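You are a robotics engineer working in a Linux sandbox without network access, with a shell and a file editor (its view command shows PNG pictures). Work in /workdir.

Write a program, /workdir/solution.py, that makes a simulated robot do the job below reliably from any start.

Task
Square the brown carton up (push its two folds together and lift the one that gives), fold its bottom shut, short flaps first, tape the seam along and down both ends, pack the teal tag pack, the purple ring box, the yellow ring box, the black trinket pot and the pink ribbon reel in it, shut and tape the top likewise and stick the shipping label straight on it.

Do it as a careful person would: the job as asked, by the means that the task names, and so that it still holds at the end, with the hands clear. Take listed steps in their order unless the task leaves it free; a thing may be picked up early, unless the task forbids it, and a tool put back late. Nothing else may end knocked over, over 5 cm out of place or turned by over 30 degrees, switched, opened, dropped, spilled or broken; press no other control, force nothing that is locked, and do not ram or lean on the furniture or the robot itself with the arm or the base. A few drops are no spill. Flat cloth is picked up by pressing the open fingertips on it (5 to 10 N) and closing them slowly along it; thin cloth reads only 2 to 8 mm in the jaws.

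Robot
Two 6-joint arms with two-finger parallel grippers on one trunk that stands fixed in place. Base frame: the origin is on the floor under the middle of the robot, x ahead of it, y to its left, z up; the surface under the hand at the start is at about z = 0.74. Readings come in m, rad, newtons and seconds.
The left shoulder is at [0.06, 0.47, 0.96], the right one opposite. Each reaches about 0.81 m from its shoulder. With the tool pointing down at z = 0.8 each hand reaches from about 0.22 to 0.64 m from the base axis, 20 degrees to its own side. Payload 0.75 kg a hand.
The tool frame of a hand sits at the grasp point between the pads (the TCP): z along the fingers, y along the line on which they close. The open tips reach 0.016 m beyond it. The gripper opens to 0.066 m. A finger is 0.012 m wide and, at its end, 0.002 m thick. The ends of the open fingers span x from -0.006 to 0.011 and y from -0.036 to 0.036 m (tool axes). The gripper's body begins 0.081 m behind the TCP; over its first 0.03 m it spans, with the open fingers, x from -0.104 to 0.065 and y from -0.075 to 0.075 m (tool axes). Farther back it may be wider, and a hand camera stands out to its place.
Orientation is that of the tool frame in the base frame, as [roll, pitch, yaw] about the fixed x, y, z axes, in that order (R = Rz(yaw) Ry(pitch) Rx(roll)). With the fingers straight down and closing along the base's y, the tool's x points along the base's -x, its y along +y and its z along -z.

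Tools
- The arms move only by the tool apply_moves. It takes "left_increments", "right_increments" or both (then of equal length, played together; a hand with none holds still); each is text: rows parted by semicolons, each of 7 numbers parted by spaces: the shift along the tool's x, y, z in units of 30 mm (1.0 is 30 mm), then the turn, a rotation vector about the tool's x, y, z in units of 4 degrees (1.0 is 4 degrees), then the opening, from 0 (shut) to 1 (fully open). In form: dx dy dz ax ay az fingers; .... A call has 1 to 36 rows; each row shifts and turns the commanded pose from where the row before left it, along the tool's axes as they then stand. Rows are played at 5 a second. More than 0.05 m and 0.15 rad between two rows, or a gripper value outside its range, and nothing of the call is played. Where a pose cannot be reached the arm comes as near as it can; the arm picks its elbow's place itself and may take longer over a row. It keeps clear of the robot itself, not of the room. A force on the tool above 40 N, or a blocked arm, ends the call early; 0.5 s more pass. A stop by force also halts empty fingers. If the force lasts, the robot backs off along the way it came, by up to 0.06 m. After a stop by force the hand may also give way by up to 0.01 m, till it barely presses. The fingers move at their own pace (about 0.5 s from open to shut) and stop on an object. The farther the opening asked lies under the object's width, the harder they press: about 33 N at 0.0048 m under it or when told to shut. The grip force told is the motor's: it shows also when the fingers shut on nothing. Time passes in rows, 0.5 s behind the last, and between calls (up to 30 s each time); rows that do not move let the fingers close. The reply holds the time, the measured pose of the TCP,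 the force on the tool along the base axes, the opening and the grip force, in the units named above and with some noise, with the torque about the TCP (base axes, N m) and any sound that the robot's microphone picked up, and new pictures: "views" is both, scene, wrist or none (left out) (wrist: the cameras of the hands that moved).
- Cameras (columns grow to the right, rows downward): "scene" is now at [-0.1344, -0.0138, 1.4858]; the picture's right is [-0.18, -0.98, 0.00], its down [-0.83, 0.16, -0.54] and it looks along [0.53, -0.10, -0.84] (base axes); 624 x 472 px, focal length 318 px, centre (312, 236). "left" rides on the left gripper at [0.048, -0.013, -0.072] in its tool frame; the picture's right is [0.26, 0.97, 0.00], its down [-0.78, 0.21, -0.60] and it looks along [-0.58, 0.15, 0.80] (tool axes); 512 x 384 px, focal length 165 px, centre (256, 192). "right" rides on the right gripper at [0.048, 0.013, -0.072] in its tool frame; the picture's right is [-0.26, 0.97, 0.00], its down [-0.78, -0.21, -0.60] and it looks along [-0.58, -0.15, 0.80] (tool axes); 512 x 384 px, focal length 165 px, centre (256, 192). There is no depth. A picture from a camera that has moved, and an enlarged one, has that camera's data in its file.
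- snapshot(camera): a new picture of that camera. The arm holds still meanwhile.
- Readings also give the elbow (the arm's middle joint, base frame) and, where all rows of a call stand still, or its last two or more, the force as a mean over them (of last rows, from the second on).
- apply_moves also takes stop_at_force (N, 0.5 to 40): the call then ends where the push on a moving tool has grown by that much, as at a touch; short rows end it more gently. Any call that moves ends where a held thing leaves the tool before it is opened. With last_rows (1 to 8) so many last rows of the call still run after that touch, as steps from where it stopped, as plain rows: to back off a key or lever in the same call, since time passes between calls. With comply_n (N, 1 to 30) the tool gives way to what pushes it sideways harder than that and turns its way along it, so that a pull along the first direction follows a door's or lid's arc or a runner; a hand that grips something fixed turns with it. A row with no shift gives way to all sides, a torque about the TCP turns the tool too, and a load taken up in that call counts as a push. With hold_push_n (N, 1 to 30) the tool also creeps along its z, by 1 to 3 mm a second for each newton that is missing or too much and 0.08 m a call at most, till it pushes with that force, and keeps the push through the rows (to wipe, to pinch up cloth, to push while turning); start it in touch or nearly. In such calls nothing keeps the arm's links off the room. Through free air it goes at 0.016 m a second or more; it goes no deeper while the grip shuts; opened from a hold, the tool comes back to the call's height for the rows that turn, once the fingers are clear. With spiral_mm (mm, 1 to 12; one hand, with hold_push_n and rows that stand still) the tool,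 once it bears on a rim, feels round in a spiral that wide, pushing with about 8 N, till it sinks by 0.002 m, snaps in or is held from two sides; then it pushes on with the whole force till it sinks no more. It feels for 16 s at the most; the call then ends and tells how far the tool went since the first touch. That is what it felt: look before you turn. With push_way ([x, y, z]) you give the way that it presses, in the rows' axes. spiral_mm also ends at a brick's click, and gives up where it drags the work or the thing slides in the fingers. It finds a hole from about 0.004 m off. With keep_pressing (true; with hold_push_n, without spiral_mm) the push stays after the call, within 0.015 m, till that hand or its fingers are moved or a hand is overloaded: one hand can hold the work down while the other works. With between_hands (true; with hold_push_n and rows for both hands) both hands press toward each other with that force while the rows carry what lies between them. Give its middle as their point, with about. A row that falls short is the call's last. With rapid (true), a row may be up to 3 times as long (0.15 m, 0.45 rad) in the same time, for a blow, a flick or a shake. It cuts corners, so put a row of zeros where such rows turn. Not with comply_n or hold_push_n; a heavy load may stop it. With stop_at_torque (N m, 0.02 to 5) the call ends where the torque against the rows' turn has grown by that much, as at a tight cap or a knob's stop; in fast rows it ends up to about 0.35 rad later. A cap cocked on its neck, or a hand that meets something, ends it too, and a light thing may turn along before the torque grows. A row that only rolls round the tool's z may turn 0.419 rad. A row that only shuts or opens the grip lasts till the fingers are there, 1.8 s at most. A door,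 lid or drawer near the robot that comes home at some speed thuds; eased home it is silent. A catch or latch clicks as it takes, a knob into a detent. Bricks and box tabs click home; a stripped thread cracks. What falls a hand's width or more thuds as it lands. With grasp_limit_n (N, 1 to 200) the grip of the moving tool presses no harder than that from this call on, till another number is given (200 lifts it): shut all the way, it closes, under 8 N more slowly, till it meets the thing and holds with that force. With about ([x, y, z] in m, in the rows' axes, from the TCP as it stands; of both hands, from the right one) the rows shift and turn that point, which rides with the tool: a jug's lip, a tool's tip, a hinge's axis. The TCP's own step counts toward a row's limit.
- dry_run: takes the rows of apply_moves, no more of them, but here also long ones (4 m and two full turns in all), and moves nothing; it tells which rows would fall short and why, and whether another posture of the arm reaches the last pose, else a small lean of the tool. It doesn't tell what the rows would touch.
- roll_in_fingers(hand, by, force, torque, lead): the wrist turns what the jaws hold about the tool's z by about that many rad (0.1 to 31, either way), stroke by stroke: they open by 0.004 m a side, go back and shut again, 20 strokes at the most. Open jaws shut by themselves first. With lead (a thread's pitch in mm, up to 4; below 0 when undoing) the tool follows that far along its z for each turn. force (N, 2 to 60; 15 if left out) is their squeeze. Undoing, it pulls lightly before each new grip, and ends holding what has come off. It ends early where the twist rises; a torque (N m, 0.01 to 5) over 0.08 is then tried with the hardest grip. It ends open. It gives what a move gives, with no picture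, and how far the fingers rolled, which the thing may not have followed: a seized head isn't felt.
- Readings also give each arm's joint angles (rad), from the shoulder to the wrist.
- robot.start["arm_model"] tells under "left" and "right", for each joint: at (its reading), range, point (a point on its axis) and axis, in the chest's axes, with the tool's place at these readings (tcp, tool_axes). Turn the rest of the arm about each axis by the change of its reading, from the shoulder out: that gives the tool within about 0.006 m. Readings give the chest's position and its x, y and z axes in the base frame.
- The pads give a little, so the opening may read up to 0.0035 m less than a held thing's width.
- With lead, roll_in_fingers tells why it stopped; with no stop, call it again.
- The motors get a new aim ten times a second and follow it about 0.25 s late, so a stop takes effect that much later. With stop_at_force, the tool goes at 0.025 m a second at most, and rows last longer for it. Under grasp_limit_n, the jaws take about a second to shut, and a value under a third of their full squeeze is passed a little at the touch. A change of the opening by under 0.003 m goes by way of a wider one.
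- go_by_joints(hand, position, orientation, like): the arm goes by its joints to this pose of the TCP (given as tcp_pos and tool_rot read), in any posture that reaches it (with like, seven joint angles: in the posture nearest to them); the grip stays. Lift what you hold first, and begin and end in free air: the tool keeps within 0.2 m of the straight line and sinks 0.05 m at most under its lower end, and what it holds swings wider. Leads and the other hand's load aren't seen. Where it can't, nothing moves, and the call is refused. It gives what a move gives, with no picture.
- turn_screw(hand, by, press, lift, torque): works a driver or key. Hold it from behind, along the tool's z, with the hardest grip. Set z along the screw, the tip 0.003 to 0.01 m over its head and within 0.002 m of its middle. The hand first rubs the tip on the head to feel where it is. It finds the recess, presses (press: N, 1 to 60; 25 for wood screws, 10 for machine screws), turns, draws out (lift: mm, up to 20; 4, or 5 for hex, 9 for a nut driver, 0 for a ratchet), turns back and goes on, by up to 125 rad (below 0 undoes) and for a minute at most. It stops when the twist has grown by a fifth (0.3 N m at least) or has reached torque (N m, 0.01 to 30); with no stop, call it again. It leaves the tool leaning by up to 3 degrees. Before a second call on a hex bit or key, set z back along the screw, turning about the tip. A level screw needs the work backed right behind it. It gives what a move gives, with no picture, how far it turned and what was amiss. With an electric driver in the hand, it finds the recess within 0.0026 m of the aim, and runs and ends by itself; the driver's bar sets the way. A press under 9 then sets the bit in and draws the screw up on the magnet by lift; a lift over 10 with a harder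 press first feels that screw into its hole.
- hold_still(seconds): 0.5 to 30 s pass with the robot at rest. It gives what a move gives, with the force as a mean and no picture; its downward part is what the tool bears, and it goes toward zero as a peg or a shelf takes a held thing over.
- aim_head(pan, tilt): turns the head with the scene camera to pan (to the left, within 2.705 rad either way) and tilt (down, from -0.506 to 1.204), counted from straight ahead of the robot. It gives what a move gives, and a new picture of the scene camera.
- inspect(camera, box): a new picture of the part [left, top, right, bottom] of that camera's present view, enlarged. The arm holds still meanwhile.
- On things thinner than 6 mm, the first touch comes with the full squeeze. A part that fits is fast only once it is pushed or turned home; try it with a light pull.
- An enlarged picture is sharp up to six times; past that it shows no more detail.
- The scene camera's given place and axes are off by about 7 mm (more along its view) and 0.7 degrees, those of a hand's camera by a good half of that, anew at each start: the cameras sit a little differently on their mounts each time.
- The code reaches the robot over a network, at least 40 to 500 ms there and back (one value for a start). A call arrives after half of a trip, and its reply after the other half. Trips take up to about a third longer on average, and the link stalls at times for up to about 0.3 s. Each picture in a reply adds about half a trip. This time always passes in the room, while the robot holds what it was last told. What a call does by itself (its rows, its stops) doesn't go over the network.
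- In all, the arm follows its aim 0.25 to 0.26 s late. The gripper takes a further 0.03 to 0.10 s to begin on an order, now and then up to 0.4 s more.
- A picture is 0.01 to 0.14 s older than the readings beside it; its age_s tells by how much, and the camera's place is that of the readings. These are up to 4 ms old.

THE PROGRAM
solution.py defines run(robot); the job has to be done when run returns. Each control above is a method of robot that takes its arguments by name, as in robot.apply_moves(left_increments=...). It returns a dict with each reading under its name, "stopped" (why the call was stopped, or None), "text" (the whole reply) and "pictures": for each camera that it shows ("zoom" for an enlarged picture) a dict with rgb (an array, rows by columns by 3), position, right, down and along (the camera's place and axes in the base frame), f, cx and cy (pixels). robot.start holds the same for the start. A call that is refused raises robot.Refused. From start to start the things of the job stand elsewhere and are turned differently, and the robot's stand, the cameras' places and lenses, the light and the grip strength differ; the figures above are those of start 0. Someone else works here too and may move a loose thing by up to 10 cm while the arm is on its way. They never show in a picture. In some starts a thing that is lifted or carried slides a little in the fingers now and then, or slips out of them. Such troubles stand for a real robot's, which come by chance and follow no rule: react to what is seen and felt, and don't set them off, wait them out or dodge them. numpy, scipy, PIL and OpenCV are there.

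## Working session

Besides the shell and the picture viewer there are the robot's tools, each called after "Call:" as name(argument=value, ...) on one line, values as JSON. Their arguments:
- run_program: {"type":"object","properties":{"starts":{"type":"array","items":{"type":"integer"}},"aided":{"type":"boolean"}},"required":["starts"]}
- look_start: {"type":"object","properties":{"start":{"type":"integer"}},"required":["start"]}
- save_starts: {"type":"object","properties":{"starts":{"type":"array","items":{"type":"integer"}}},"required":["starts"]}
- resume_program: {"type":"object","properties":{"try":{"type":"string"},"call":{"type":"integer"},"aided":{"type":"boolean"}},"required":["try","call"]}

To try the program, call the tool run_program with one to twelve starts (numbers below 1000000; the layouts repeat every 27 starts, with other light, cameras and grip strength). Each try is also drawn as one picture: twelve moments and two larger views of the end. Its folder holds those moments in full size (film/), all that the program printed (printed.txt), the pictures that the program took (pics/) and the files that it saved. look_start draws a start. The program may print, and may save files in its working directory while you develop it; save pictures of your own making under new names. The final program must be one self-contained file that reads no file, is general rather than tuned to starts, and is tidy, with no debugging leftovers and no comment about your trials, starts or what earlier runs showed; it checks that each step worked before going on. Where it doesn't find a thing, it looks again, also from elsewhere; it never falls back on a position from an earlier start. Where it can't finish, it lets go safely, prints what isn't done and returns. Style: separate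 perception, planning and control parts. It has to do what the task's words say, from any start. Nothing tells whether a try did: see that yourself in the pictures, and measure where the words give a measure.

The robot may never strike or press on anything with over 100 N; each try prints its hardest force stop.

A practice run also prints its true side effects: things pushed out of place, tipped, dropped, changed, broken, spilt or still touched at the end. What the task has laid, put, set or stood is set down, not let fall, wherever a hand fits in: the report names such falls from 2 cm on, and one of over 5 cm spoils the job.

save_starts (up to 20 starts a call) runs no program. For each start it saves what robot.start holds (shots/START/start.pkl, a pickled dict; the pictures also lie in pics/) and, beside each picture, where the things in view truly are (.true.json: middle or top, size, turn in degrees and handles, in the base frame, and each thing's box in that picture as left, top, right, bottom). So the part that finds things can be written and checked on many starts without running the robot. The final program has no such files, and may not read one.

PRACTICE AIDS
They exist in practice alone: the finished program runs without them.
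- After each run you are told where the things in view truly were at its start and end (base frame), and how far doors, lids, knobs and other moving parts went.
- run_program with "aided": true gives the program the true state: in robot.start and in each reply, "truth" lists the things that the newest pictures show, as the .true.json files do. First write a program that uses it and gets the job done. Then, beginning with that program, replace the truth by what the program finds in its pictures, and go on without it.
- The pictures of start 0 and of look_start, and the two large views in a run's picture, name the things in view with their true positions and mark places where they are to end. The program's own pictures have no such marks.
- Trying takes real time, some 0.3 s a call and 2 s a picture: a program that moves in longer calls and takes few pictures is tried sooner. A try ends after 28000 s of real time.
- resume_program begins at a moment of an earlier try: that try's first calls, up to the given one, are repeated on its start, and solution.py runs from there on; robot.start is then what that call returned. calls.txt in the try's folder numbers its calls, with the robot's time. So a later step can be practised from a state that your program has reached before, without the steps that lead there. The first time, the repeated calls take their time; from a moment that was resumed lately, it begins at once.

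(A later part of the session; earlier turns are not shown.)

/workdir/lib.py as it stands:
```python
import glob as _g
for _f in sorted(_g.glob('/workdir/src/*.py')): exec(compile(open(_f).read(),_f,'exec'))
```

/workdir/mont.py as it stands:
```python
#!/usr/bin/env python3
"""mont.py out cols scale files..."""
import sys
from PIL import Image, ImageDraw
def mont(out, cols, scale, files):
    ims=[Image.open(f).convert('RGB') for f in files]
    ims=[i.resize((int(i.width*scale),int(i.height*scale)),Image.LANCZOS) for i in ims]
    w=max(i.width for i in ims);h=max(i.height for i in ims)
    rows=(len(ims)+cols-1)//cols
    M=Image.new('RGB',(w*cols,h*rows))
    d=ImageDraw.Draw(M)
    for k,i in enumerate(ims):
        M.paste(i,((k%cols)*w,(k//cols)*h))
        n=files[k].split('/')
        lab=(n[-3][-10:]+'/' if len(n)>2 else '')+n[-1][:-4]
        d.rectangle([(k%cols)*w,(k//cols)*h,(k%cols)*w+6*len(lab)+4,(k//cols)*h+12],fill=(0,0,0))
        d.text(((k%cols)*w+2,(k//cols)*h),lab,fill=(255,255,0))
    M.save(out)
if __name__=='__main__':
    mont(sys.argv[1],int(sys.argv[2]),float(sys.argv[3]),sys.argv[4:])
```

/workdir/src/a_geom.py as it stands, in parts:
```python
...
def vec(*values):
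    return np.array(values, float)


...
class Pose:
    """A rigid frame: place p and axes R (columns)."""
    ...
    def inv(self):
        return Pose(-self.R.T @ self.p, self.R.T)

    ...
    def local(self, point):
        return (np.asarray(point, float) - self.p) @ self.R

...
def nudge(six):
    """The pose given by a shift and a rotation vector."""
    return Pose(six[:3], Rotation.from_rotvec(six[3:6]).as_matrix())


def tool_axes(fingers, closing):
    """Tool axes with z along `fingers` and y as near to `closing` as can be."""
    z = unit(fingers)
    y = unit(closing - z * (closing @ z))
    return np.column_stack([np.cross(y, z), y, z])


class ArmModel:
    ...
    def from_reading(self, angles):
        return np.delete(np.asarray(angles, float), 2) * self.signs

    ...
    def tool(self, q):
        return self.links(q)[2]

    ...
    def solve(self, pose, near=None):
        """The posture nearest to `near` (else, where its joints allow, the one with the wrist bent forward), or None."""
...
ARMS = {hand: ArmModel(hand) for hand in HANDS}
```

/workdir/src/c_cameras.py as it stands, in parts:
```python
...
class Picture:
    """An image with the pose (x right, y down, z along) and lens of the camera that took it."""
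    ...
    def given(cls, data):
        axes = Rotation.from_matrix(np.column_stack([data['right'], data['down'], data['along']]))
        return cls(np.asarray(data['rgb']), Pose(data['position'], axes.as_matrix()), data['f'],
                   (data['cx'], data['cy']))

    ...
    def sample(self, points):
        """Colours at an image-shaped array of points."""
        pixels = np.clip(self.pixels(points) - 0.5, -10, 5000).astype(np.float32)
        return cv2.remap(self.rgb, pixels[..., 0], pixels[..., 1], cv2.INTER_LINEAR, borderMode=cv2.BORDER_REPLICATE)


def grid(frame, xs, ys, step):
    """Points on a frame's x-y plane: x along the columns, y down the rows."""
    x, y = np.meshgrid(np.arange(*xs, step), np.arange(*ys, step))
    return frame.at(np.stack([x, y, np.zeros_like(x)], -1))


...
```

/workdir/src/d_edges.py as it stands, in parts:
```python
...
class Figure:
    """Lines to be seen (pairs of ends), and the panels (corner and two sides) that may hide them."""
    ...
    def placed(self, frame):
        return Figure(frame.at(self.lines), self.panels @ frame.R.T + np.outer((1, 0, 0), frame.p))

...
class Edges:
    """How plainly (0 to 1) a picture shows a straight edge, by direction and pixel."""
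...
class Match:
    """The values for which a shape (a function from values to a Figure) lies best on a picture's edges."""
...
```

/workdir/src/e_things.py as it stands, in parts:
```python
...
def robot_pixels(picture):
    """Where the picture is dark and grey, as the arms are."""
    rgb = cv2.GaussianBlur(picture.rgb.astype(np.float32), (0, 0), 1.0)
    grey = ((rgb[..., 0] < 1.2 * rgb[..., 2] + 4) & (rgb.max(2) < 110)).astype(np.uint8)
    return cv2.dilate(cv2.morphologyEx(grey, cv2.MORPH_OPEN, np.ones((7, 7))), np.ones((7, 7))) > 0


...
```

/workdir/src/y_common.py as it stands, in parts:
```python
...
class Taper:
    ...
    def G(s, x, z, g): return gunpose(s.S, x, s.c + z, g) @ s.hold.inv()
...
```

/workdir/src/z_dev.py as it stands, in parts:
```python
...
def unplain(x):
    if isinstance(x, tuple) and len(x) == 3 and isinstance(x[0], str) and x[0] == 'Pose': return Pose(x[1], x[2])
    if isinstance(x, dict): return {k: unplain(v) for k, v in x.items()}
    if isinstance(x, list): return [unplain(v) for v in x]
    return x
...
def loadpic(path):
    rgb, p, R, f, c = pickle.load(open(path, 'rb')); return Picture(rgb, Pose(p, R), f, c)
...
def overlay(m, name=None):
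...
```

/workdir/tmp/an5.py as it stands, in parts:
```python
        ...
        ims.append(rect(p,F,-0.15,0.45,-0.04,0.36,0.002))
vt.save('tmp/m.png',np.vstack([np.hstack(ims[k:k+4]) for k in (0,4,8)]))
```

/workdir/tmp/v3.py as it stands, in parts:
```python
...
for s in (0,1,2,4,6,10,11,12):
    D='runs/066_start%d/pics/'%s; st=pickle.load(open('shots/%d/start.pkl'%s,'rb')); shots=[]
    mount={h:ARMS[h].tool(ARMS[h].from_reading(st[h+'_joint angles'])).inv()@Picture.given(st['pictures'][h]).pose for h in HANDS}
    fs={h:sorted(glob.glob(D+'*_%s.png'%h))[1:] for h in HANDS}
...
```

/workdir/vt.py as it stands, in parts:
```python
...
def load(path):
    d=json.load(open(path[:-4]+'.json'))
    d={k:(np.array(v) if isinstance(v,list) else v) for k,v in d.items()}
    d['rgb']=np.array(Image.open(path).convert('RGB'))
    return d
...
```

```bash
cd /workdir && python3 - <<'E'
from lib import *
import json
from PIL import Image
ims=[]
F=Pose((0,0,.74),tool_axes(-Z,-X))
def ortho(p,s):
    im=p.sample(grid(F,(-.45,.7),(-.85,-.15),.0025)).copy()
    for x in (.2,.3,.4,.5,.6,.7): cv2.line(im,(0,int((.85-x)/.0025)),(460,int((.85-x)/.0025)),(0,0,255),1)
    for y in (.2,0,-.2,-.4): cv2.line(im,(int((.45-y)/.0025),0),(int((.45-y)/.0025),280),(0,0,255),1)
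    cv2.putText(im,str(s),(3,20),0,.7,(255,255,0),2); return im
for s in range(14):
    try: p=loadpic('runs/066_start%d/scene.pic'%s)
    except: p=Picture.given(pickle.load(open('shots/%d/start.pkl'%s,'rb'))['pictures']['scene'])
    ims.append(ortho(p,s))
ims+=[ims[0]*0]*2
cv2.imwrite('tmp/m.png',np.vstack([np.hstack(ims[k:k+4]) for k in range(0,16,4)])[...,::-1])
E
```

```text
(no output)
```

View /workdir/tmp/m.png

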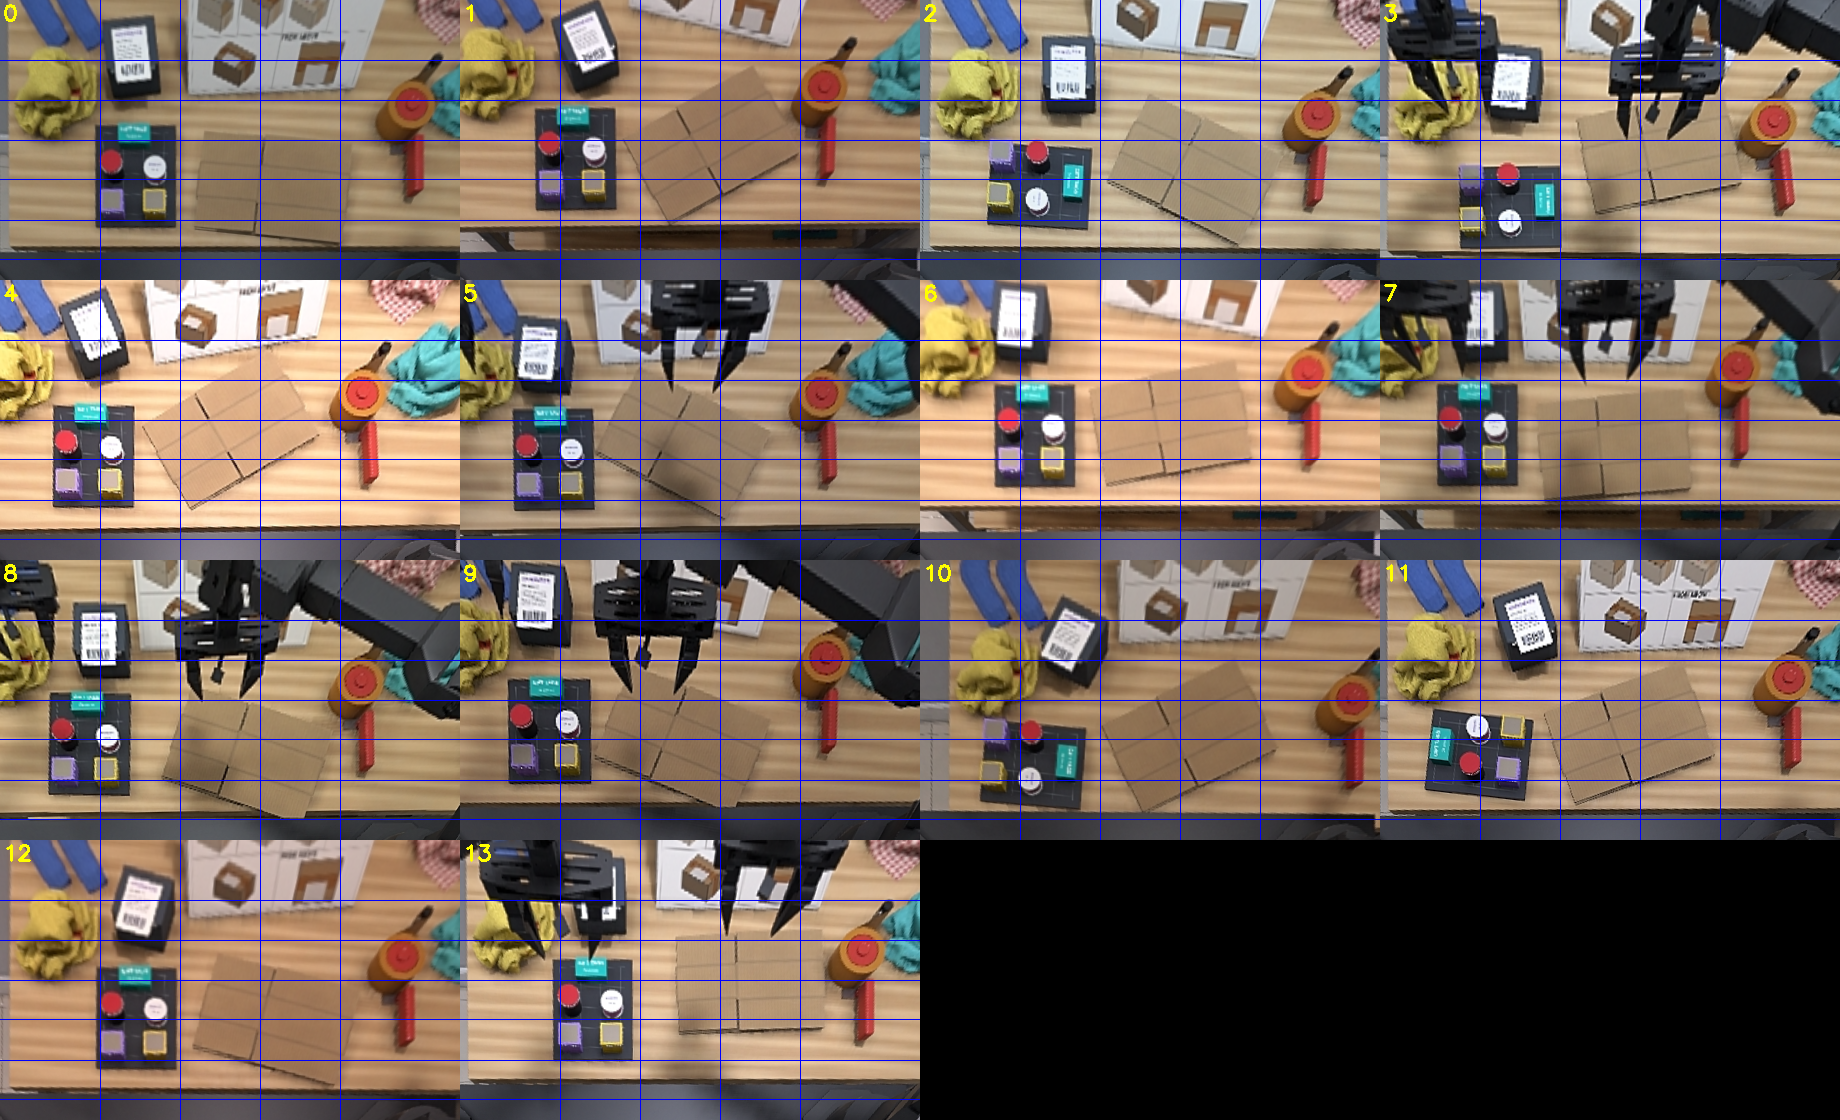

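```bash
cd /workdir && cat > tmp/v9.py <<'E'
from lib import *
st=unplain(pickle.load(open('runs/053_start7/ck_gun.pkl','rb'))); hold=st['extra']['hold']; a=st['arms']['right']
q=ARMS['right'].from_reading(st['reading']['right_joint angles'])+a['offsets']; tool=ARMS['right'].tool(q); p=loadpic('runs/053_start7/gun_scene.pic')
print(hold,hold.R.round(3),hold.inv().p); print([k for k in st['reading']]); 
st2=unplain(pickle.load(open('runs/060_start7/ck_low.pkl','rb'))); print(st2['reading']['text'][:900], {k:v for k,v in st2['reading'].items() if 'hear' in k or 'sound' in k})
PLATE=Figure(panels=[(vec(-.195,.02,-.027),.195*X,.055*Y)])
grip=hold.inv().p
E=Edges(p,robot_pixels(p))
def sh(v): return (GUN+PLATE).placed(tool@hold@Pose(grip)@nudge(v)@Pose(-grip))
for k,g in enumerate(([0,0,0,0,0,0],[.008,0,.002,0,.05,0],[-.008,0,-.002,0,-.06,0])):
    m=Match(E,sh,g,(.006,.002,.003,.02,.05,.02)); 
    if k==0: overlay(m,'tmp/o3.png')
    m.solve(None,(0,4)); G=hold@Pose(grip)@nudge(m.values)@Pose(-grip); print(m.values,m.quality,hold.local(G.p)); overlay(m,'tmp/o%d.png'%k)
E
python3 - < tmp/v9.py; python3 mont.py tmp/m.png 2 1 tmp/o3.png tmp/o1.png
```

```text
Pose([-0.1522 -0.0303  0.0992], z=[-0.569  0.043 -0.821], y=[0.03  0.999 0.032]) [[-0.822  0.03  -0.569]
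 [ 0.006  0.999  0.043]
 [ 0.57   0.032 -0.821]] [-0.1814  0.0316 -0.0038]
['stopped', 'text', 'time', 'left_tcp_pos', 'left_tool_rot', 'left_ft_force', 'left_moment', 'left_gripper_width', 'left_grasp_force', 'left_joint angles', 'left_elbow', 'right_tcp_pos', 'right_tool_rot', 'right_ft_force', 'right_moment', 'right_gripper_width', 'right_grasp_force', 'right_joint angles', 'right_elbow', "right joints allow a turn about the tool's z of", 'chest position', 'chest axes', 'head pan, tilt', 'truth']
time: 378.4
left_tcp_pos: [0.4315, -0.0538, 0.9281]
left_tool_rot: [-3.046, 1.037, 1.615]
left_ft_force: [0.7, 0.4, 22.9]
left_moment: [-0.21, -0.01, 0.05]
left_gripper_width: 0.0661
left_grasp_force: 0.0
left_joint angles: [0.744, 0.724, 0.0, 1.243, 1.203, 0.805, -1.571]
left_elbow: [0.2387, 0.3085, 1.1431]
right_tcp_pos: [0.1179, -0.0851, 0.9846]
right_tool_rot: [1.899, -0.496, 2.358]
right_ft_force: [-6.1, 1.3, -1.0]
right_moment: [0.02, 1.01, 0.06]
right_gripper_width: 0.0229
right_grasp_force: 32.9
right_joint angles: [1.801, -0.084, 0.0, 2.491, 1.203, -0.885, 1.379]
right_elbow: [0.0514, -0.4365, 1.2632]
right joints allow a turn about the tool's z of: [1.571, -4.363]
chest position: [-0.0003, -0.0, 0.9599]
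chest axes: [[1.0, 0.0, 0.0004], [0.0, 1.0, -0.0001], [-0.0004, 0.0001, 1.0]]
head pan, tilt: [-0.122, 0.881] {}
[ 0.0014 -0.0011  0.0037  0.0167  0.0011  0.0001] 0.4695985640497464 [ 0.0014 -0.0012  0.003 ]
[ 0.0036 -0.0001  0.005   0.0165  0.0047 -0.0012] 0.48029078992971663 [ 0.0036 -0.0004  0.0036]
[-0.0017 -0.0018  0.0016  0.0213 -0.0124 -0.0011] 0.4590847319357945 [-0.0018 -0.0021  0.0032]
```

View /workdir/tmp/m.png

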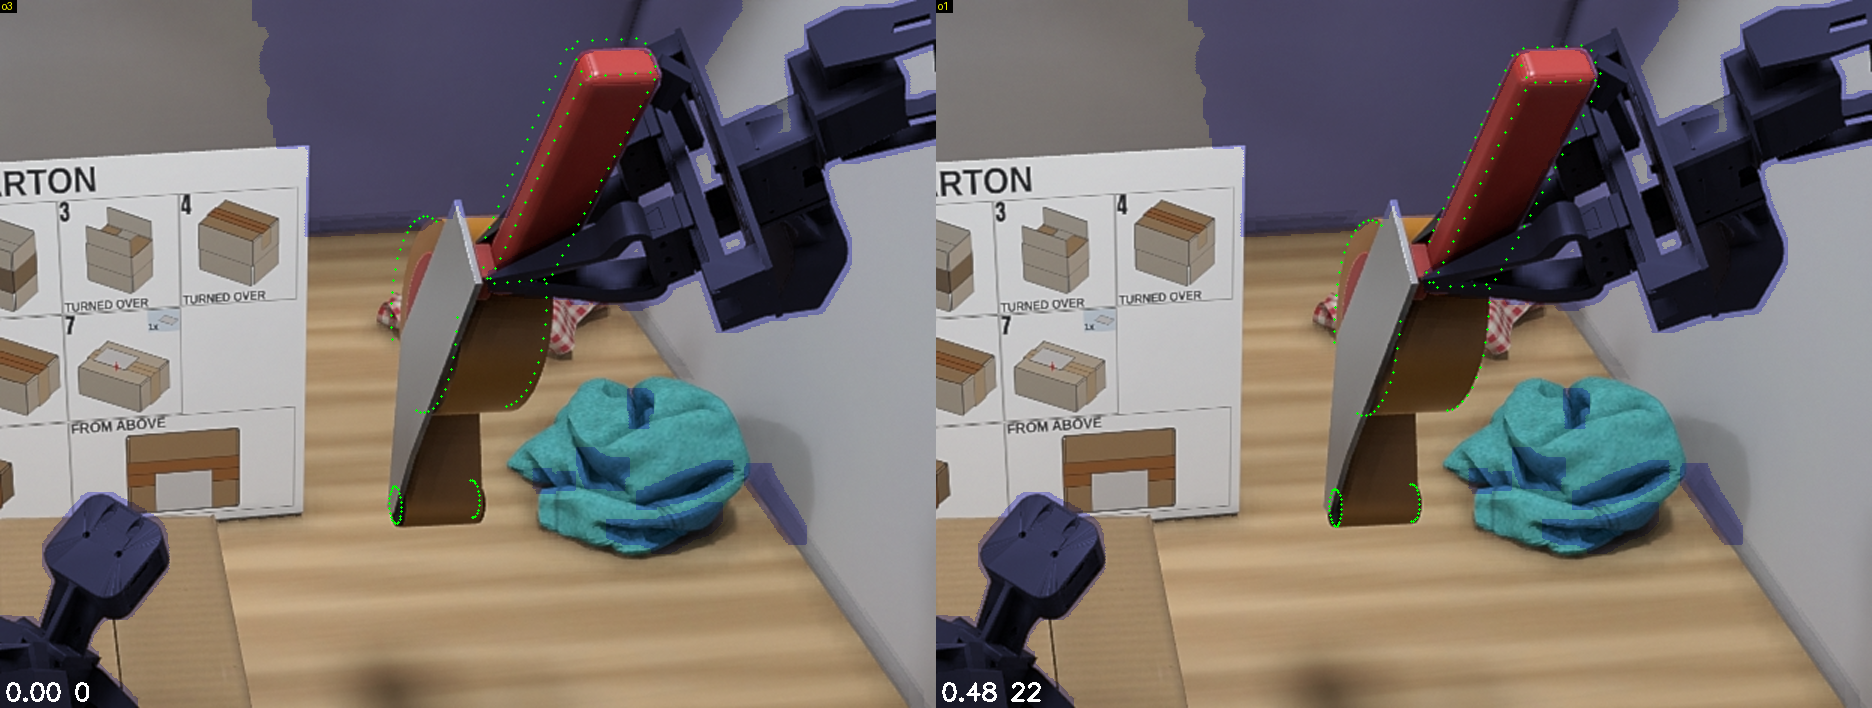

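```bash
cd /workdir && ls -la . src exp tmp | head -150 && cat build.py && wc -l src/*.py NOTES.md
```

```text
.:
total 116
drwxr-xr-x  9 agent agent  4096 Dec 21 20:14 .
drwxr-xr-x 22 root  root   4096 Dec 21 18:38 ..
-rw-r--r--  1 agent agent 12337 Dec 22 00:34 NOTES.md
-rwxr-xr-x  1 agent agent   434 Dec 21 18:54 build.py
drwxr-xr-x  2 agent agent  4096 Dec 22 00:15 exp
-rw-r--r--  1 agent agent  3965 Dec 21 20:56 geo.py
-rw-r--r--  1 agent agent   107 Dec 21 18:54 lib.py
-rwxr-xr-x  1 agent agent   879 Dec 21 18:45 mont.py
drwxr-xr-x  2 agent agent  4096 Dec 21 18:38 pics
drwxr-xr-x 75 agent agent  4096 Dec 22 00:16 runs
drwxr-xr-x 16 agent agent  4096 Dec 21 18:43 shots
-rw-r--r--  1 agent agent 40339 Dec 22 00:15 solution.py
drwxr-xr-x  2 agent agent  4096 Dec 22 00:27 src
drwxr-xr-x  3 agent agent  4096 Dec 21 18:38 start0
drwxr-xr-x  2 agent agent  4096 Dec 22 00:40 tmp
-rw-r--r--  1 agent agent   447 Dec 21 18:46 tr.py
-rw-r--r--  1 agent agent  1375 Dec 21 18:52 vt.py

exp:
total 200
drwxr-xr-x 2 agent agent 4096 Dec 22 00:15 .
drwxr-xr-x 9 agent agent 4096 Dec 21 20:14 ..
-rw-r--r-- 1 agent agent  987 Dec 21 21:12 common.py
-rw-r--r-- 1 agent agent 2017 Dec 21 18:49 e1.py
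-rw-r--r-- 1 agent agent 1162 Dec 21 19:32 e10.py
-rw-r--r-- 1 agent agent  885 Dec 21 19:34 e11.py
-rw-r--r-- 1 agent agent 1674 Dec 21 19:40 e12.py
-rw-r--r-- 1 agent agent 1609 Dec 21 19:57 e13.py
-rw-r--r-- 1 agent agent 1030 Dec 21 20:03 e14.py
-rw-r--r-- 1 agent agent 1730 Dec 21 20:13 e15.py
-rw-r--r-- 1 agent agent  690 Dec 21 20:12 e16.py
-rw-r--r-- 1 agent agent 1515 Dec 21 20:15 e17.py
-rw-r--r-- 1 agent agent 1383 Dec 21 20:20 e18.py
-rw-r--r-- 1 agent agent  905 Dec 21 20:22 e19.py
-rw-r--r-- 1 agent agent 1458 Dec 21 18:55 e2.py
-rw-r--r-- 1 agent agent 1638 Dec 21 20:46 e20.py
-rw-r--r-- 1 agent agent 2370 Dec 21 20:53 e21.py
-rw-r--r-- 1 agent agent 2120 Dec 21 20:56 e22.py
-rw-r--r-- 1 agent agent 1629 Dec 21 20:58 e23.py
-rw-r--r-- 1 agent agent 1825 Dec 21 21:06 e24.py
-rw-r--r-- 1 agent agent 1739 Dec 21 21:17 e25.py
-rw-r--r-- 1 agent agent 2768 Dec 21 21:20 e26.py
-rw-r--r-- 1 agent agent 1383 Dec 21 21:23 e27.py
-rw-r--r-- 1 agent agent 1405 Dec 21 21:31 e28.py
-rw-r--r-- 1 agent agent 1537 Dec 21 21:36 e29.py
-rw-r--r-- 1 agent agent 2135 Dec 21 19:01 e3.py
-rw-r--r-- 1 agent agent 1053 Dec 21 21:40 e30.py
-rw-r--r-- 1 agent agent  720 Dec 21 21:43 e31.py
-rw-r--r-- 1 agent agent 1264 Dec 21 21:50 e32.py
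-rw-r--r-- 1 agent agent 2193 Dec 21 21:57 e33.py
-rw-r--r-- 1 agent agent 2150 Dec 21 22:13 e34.py
-rw-r--r-- 1 agent agent 1103 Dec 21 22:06 e35.py
-rw-r--r-- 1 agent agent 1023 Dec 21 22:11 e36.py
-rw-r--r-- 1 agent agent 1230 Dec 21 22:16 e37.py
-rw-r--r-- 1 agent agent 1619 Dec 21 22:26 e38.py
-rw-r--r-- 1 agent agent 1491 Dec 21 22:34 e39.py
-rw-r--r-- 1 agent agent 2215 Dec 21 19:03 e4.py
-rw-r--r-- 1 agent agent 1272 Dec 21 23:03 e40.py
-rw-r--r-- 1 agent agent  745 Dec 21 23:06 e41.py
-rw-r--r-- 1 agent agent 1138 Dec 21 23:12 e42.py
-rw-r--r-- 1 agent agent 1853 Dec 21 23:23 e43.py
-rw-r--r-- 1 agent agent 2588 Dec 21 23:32 e44.py
-rw-r--r-- 1 agent agent 3881 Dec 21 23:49 e45.py
-rw-r--r-- 1 agent agent 2250 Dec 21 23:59 e46.py
-rw-r--r-- 1 agent agent  298 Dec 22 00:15 e47.py
-rw-r--r-- 1 agent agent  696 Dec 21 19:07 e5.py
-rw-r--r-- 1 agent agent 2082 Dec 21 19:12 e6.py
-rw-r--r-- 1 agent agent  705 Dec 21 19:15 e7.py
-rw-r--r-- 1 agent agent 1504 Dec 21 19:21 e8.py
-rw-r--r-- 1 agent agent 2211 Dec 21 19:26 e9.py

src:
total 80
drwxr-xr-x 2 agent agent  4096 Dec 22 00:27 .
drwxr-xr-x 9 agent agent  4096 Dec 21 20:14 ..
-rw-r--r-- 1 agent agent  7051 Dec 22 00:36 a_geom.py
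-rw-r--r-- 1 agent agent  9507 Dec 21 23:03 b_control.py
-rw-r--r-- 1 agent agent 10347 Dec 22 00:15 c_cameras.py
-rw-r--r-- 1 agent agent 10608 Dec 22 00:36 d_edges.py
-rw-r--r-- 1 agent agent  6014 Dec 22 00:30 e_things.py
-rw-r--r-- 1 agent agent  1394 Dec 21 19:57 p_job.py
-rw-r--r-- 1 agent agent  5506 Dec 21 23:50 y_common.py
-rw-r--r-- 1 agent agent  6836 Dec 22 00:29 z_dev.py

tmp:
total 11920
drwxr-xr-x 2 agent agent    4096 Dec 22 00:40 .
drwxr-xr-x 9 agent agent    4096 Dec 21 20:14 ..
-rw-r--r-- 1 agent agent  752309 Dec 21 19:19 a.png
-rw-r--r-- 1 agent agent    7435 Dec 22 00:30 all.pkl
-rw-r--r-- 1 agent agent     686 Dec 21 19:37 an1.py
-rw-r--r-- 1 agent agent    1099 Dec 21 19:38 an2.py
-rw-r--r-- 1 agent agent     677 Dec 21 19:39 an3.py
-rw-r--r-- 1 agent agent    2876 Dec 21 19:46 an4.py
-rw-r--r-- 1 agent agent     814 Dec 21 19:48 an5.py
-rw-r--r-- 1 agent agent    3449 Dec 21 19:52 an6.py
-rw-r--r-- 1 agent agent     683 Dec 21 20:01 an7.py
-rw-r--r-- 1 agent agent 1258360 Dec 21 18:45 b.png
-rw-r--r-- 1 agent agent    3350 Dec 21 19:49 ba.py
-rw-r--r-- 1 agent agent     562 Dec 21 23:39 c.py
-rw-r--r-- 1 agent agent    2429 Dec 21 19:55 design.py
-rw-r--r-- 1 agent agent  706191 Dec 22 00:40 m.png
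-rw-r--r-- 1 agent agent  848308 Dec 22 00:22 m2.png
-rw-r--r-- 1 agent agent  752275 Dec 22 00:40 o0.png
-rw-r--r-- 1 agent agent  752242 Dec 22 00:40 o1.png
-rw-r--r-- 1 agent agent  693541 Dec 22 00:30 o10.png
-rw-r--r-- 1 agent agent  789754 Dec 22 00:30 o11.png
-rw-r--r-- 1 agent agent  695961 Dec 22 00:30 o12.png
-rw-r--r-- 1 agent agent  752406 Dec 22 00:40 o2.png
-rw-r--r-- 1 agent agent  752963 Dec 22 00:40 o3.png
-rw-r--r-- 1 agent agent  712763 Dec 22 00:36 o4.png
-rw-r--r-- 1 agent agent  705193 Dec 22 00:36 o5.png
-rw-r--r-- 1 agent agent  789605 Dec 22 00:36 o6.png
-rw-r--r-- 1 agent agent  707401 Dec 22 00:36 o7.png
-rw-r--r-- 1 agent agent  403977 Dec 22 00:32 shots.pkl
-rw-r--r-- 1 agent agent     513 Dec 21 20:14 t.py
-rw-r--r-- 1 agent agent     697 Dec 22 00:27 v1.py
-rw-r--r-- 1 agent agent    1895 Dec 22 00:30 v2.py
-rw-r--r-- 1 agent agent     979 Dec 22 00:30 v3.py
-rw-r--r-- 1 agent agent    2897 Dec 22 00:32 v4.py
-rw-r--r-- 1 agent agent     419 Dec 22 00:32 v5.py
-rw-r--r-- 1 agent agent    2754 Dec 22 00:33 v6.py
-rw-r--r-- 1 agent agent     741 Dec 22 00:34 v7.py
-rw-r--r-- 1 agent agent    1764 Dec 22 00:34 v8.py
-rw-r--r-- 1 agent agent    1037 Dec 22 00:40 v9.py
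-rw-r--r-- 1 agent agent    2536 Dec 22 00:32 vt.pkl
#!/usr/bin/env python3
"""build.py exp/x.py [runs/NNN/ck_tag.pkl]  -> solution.py (dev build)"""
import sys,glob,base64
src=''.join(open(f).read() for f in sorted(glob.glob('/workdir/src/*.py')))
res=None
if len(sys.argv)>2:
    res=base64.b64encode(open(glob.glob(sys.argv[2])[0],'rb').read()).decode()
src+='\nRESUME = %r\n'%res+open(sys.argv[1]).read()
open('/workdir/solution.py','w').write(src)
compile(src,'solution.py','exec')
  195 src/a_geom.py
  191 src/b_control.py
  202 src/c_cameras.py
  191 src/d_edges.py
  120 src/e_things.py
   32 src/p_job.py
   70 src/y_common.py
  120 src/z_dev.py
   67 NOTES.md
 1188 total
```

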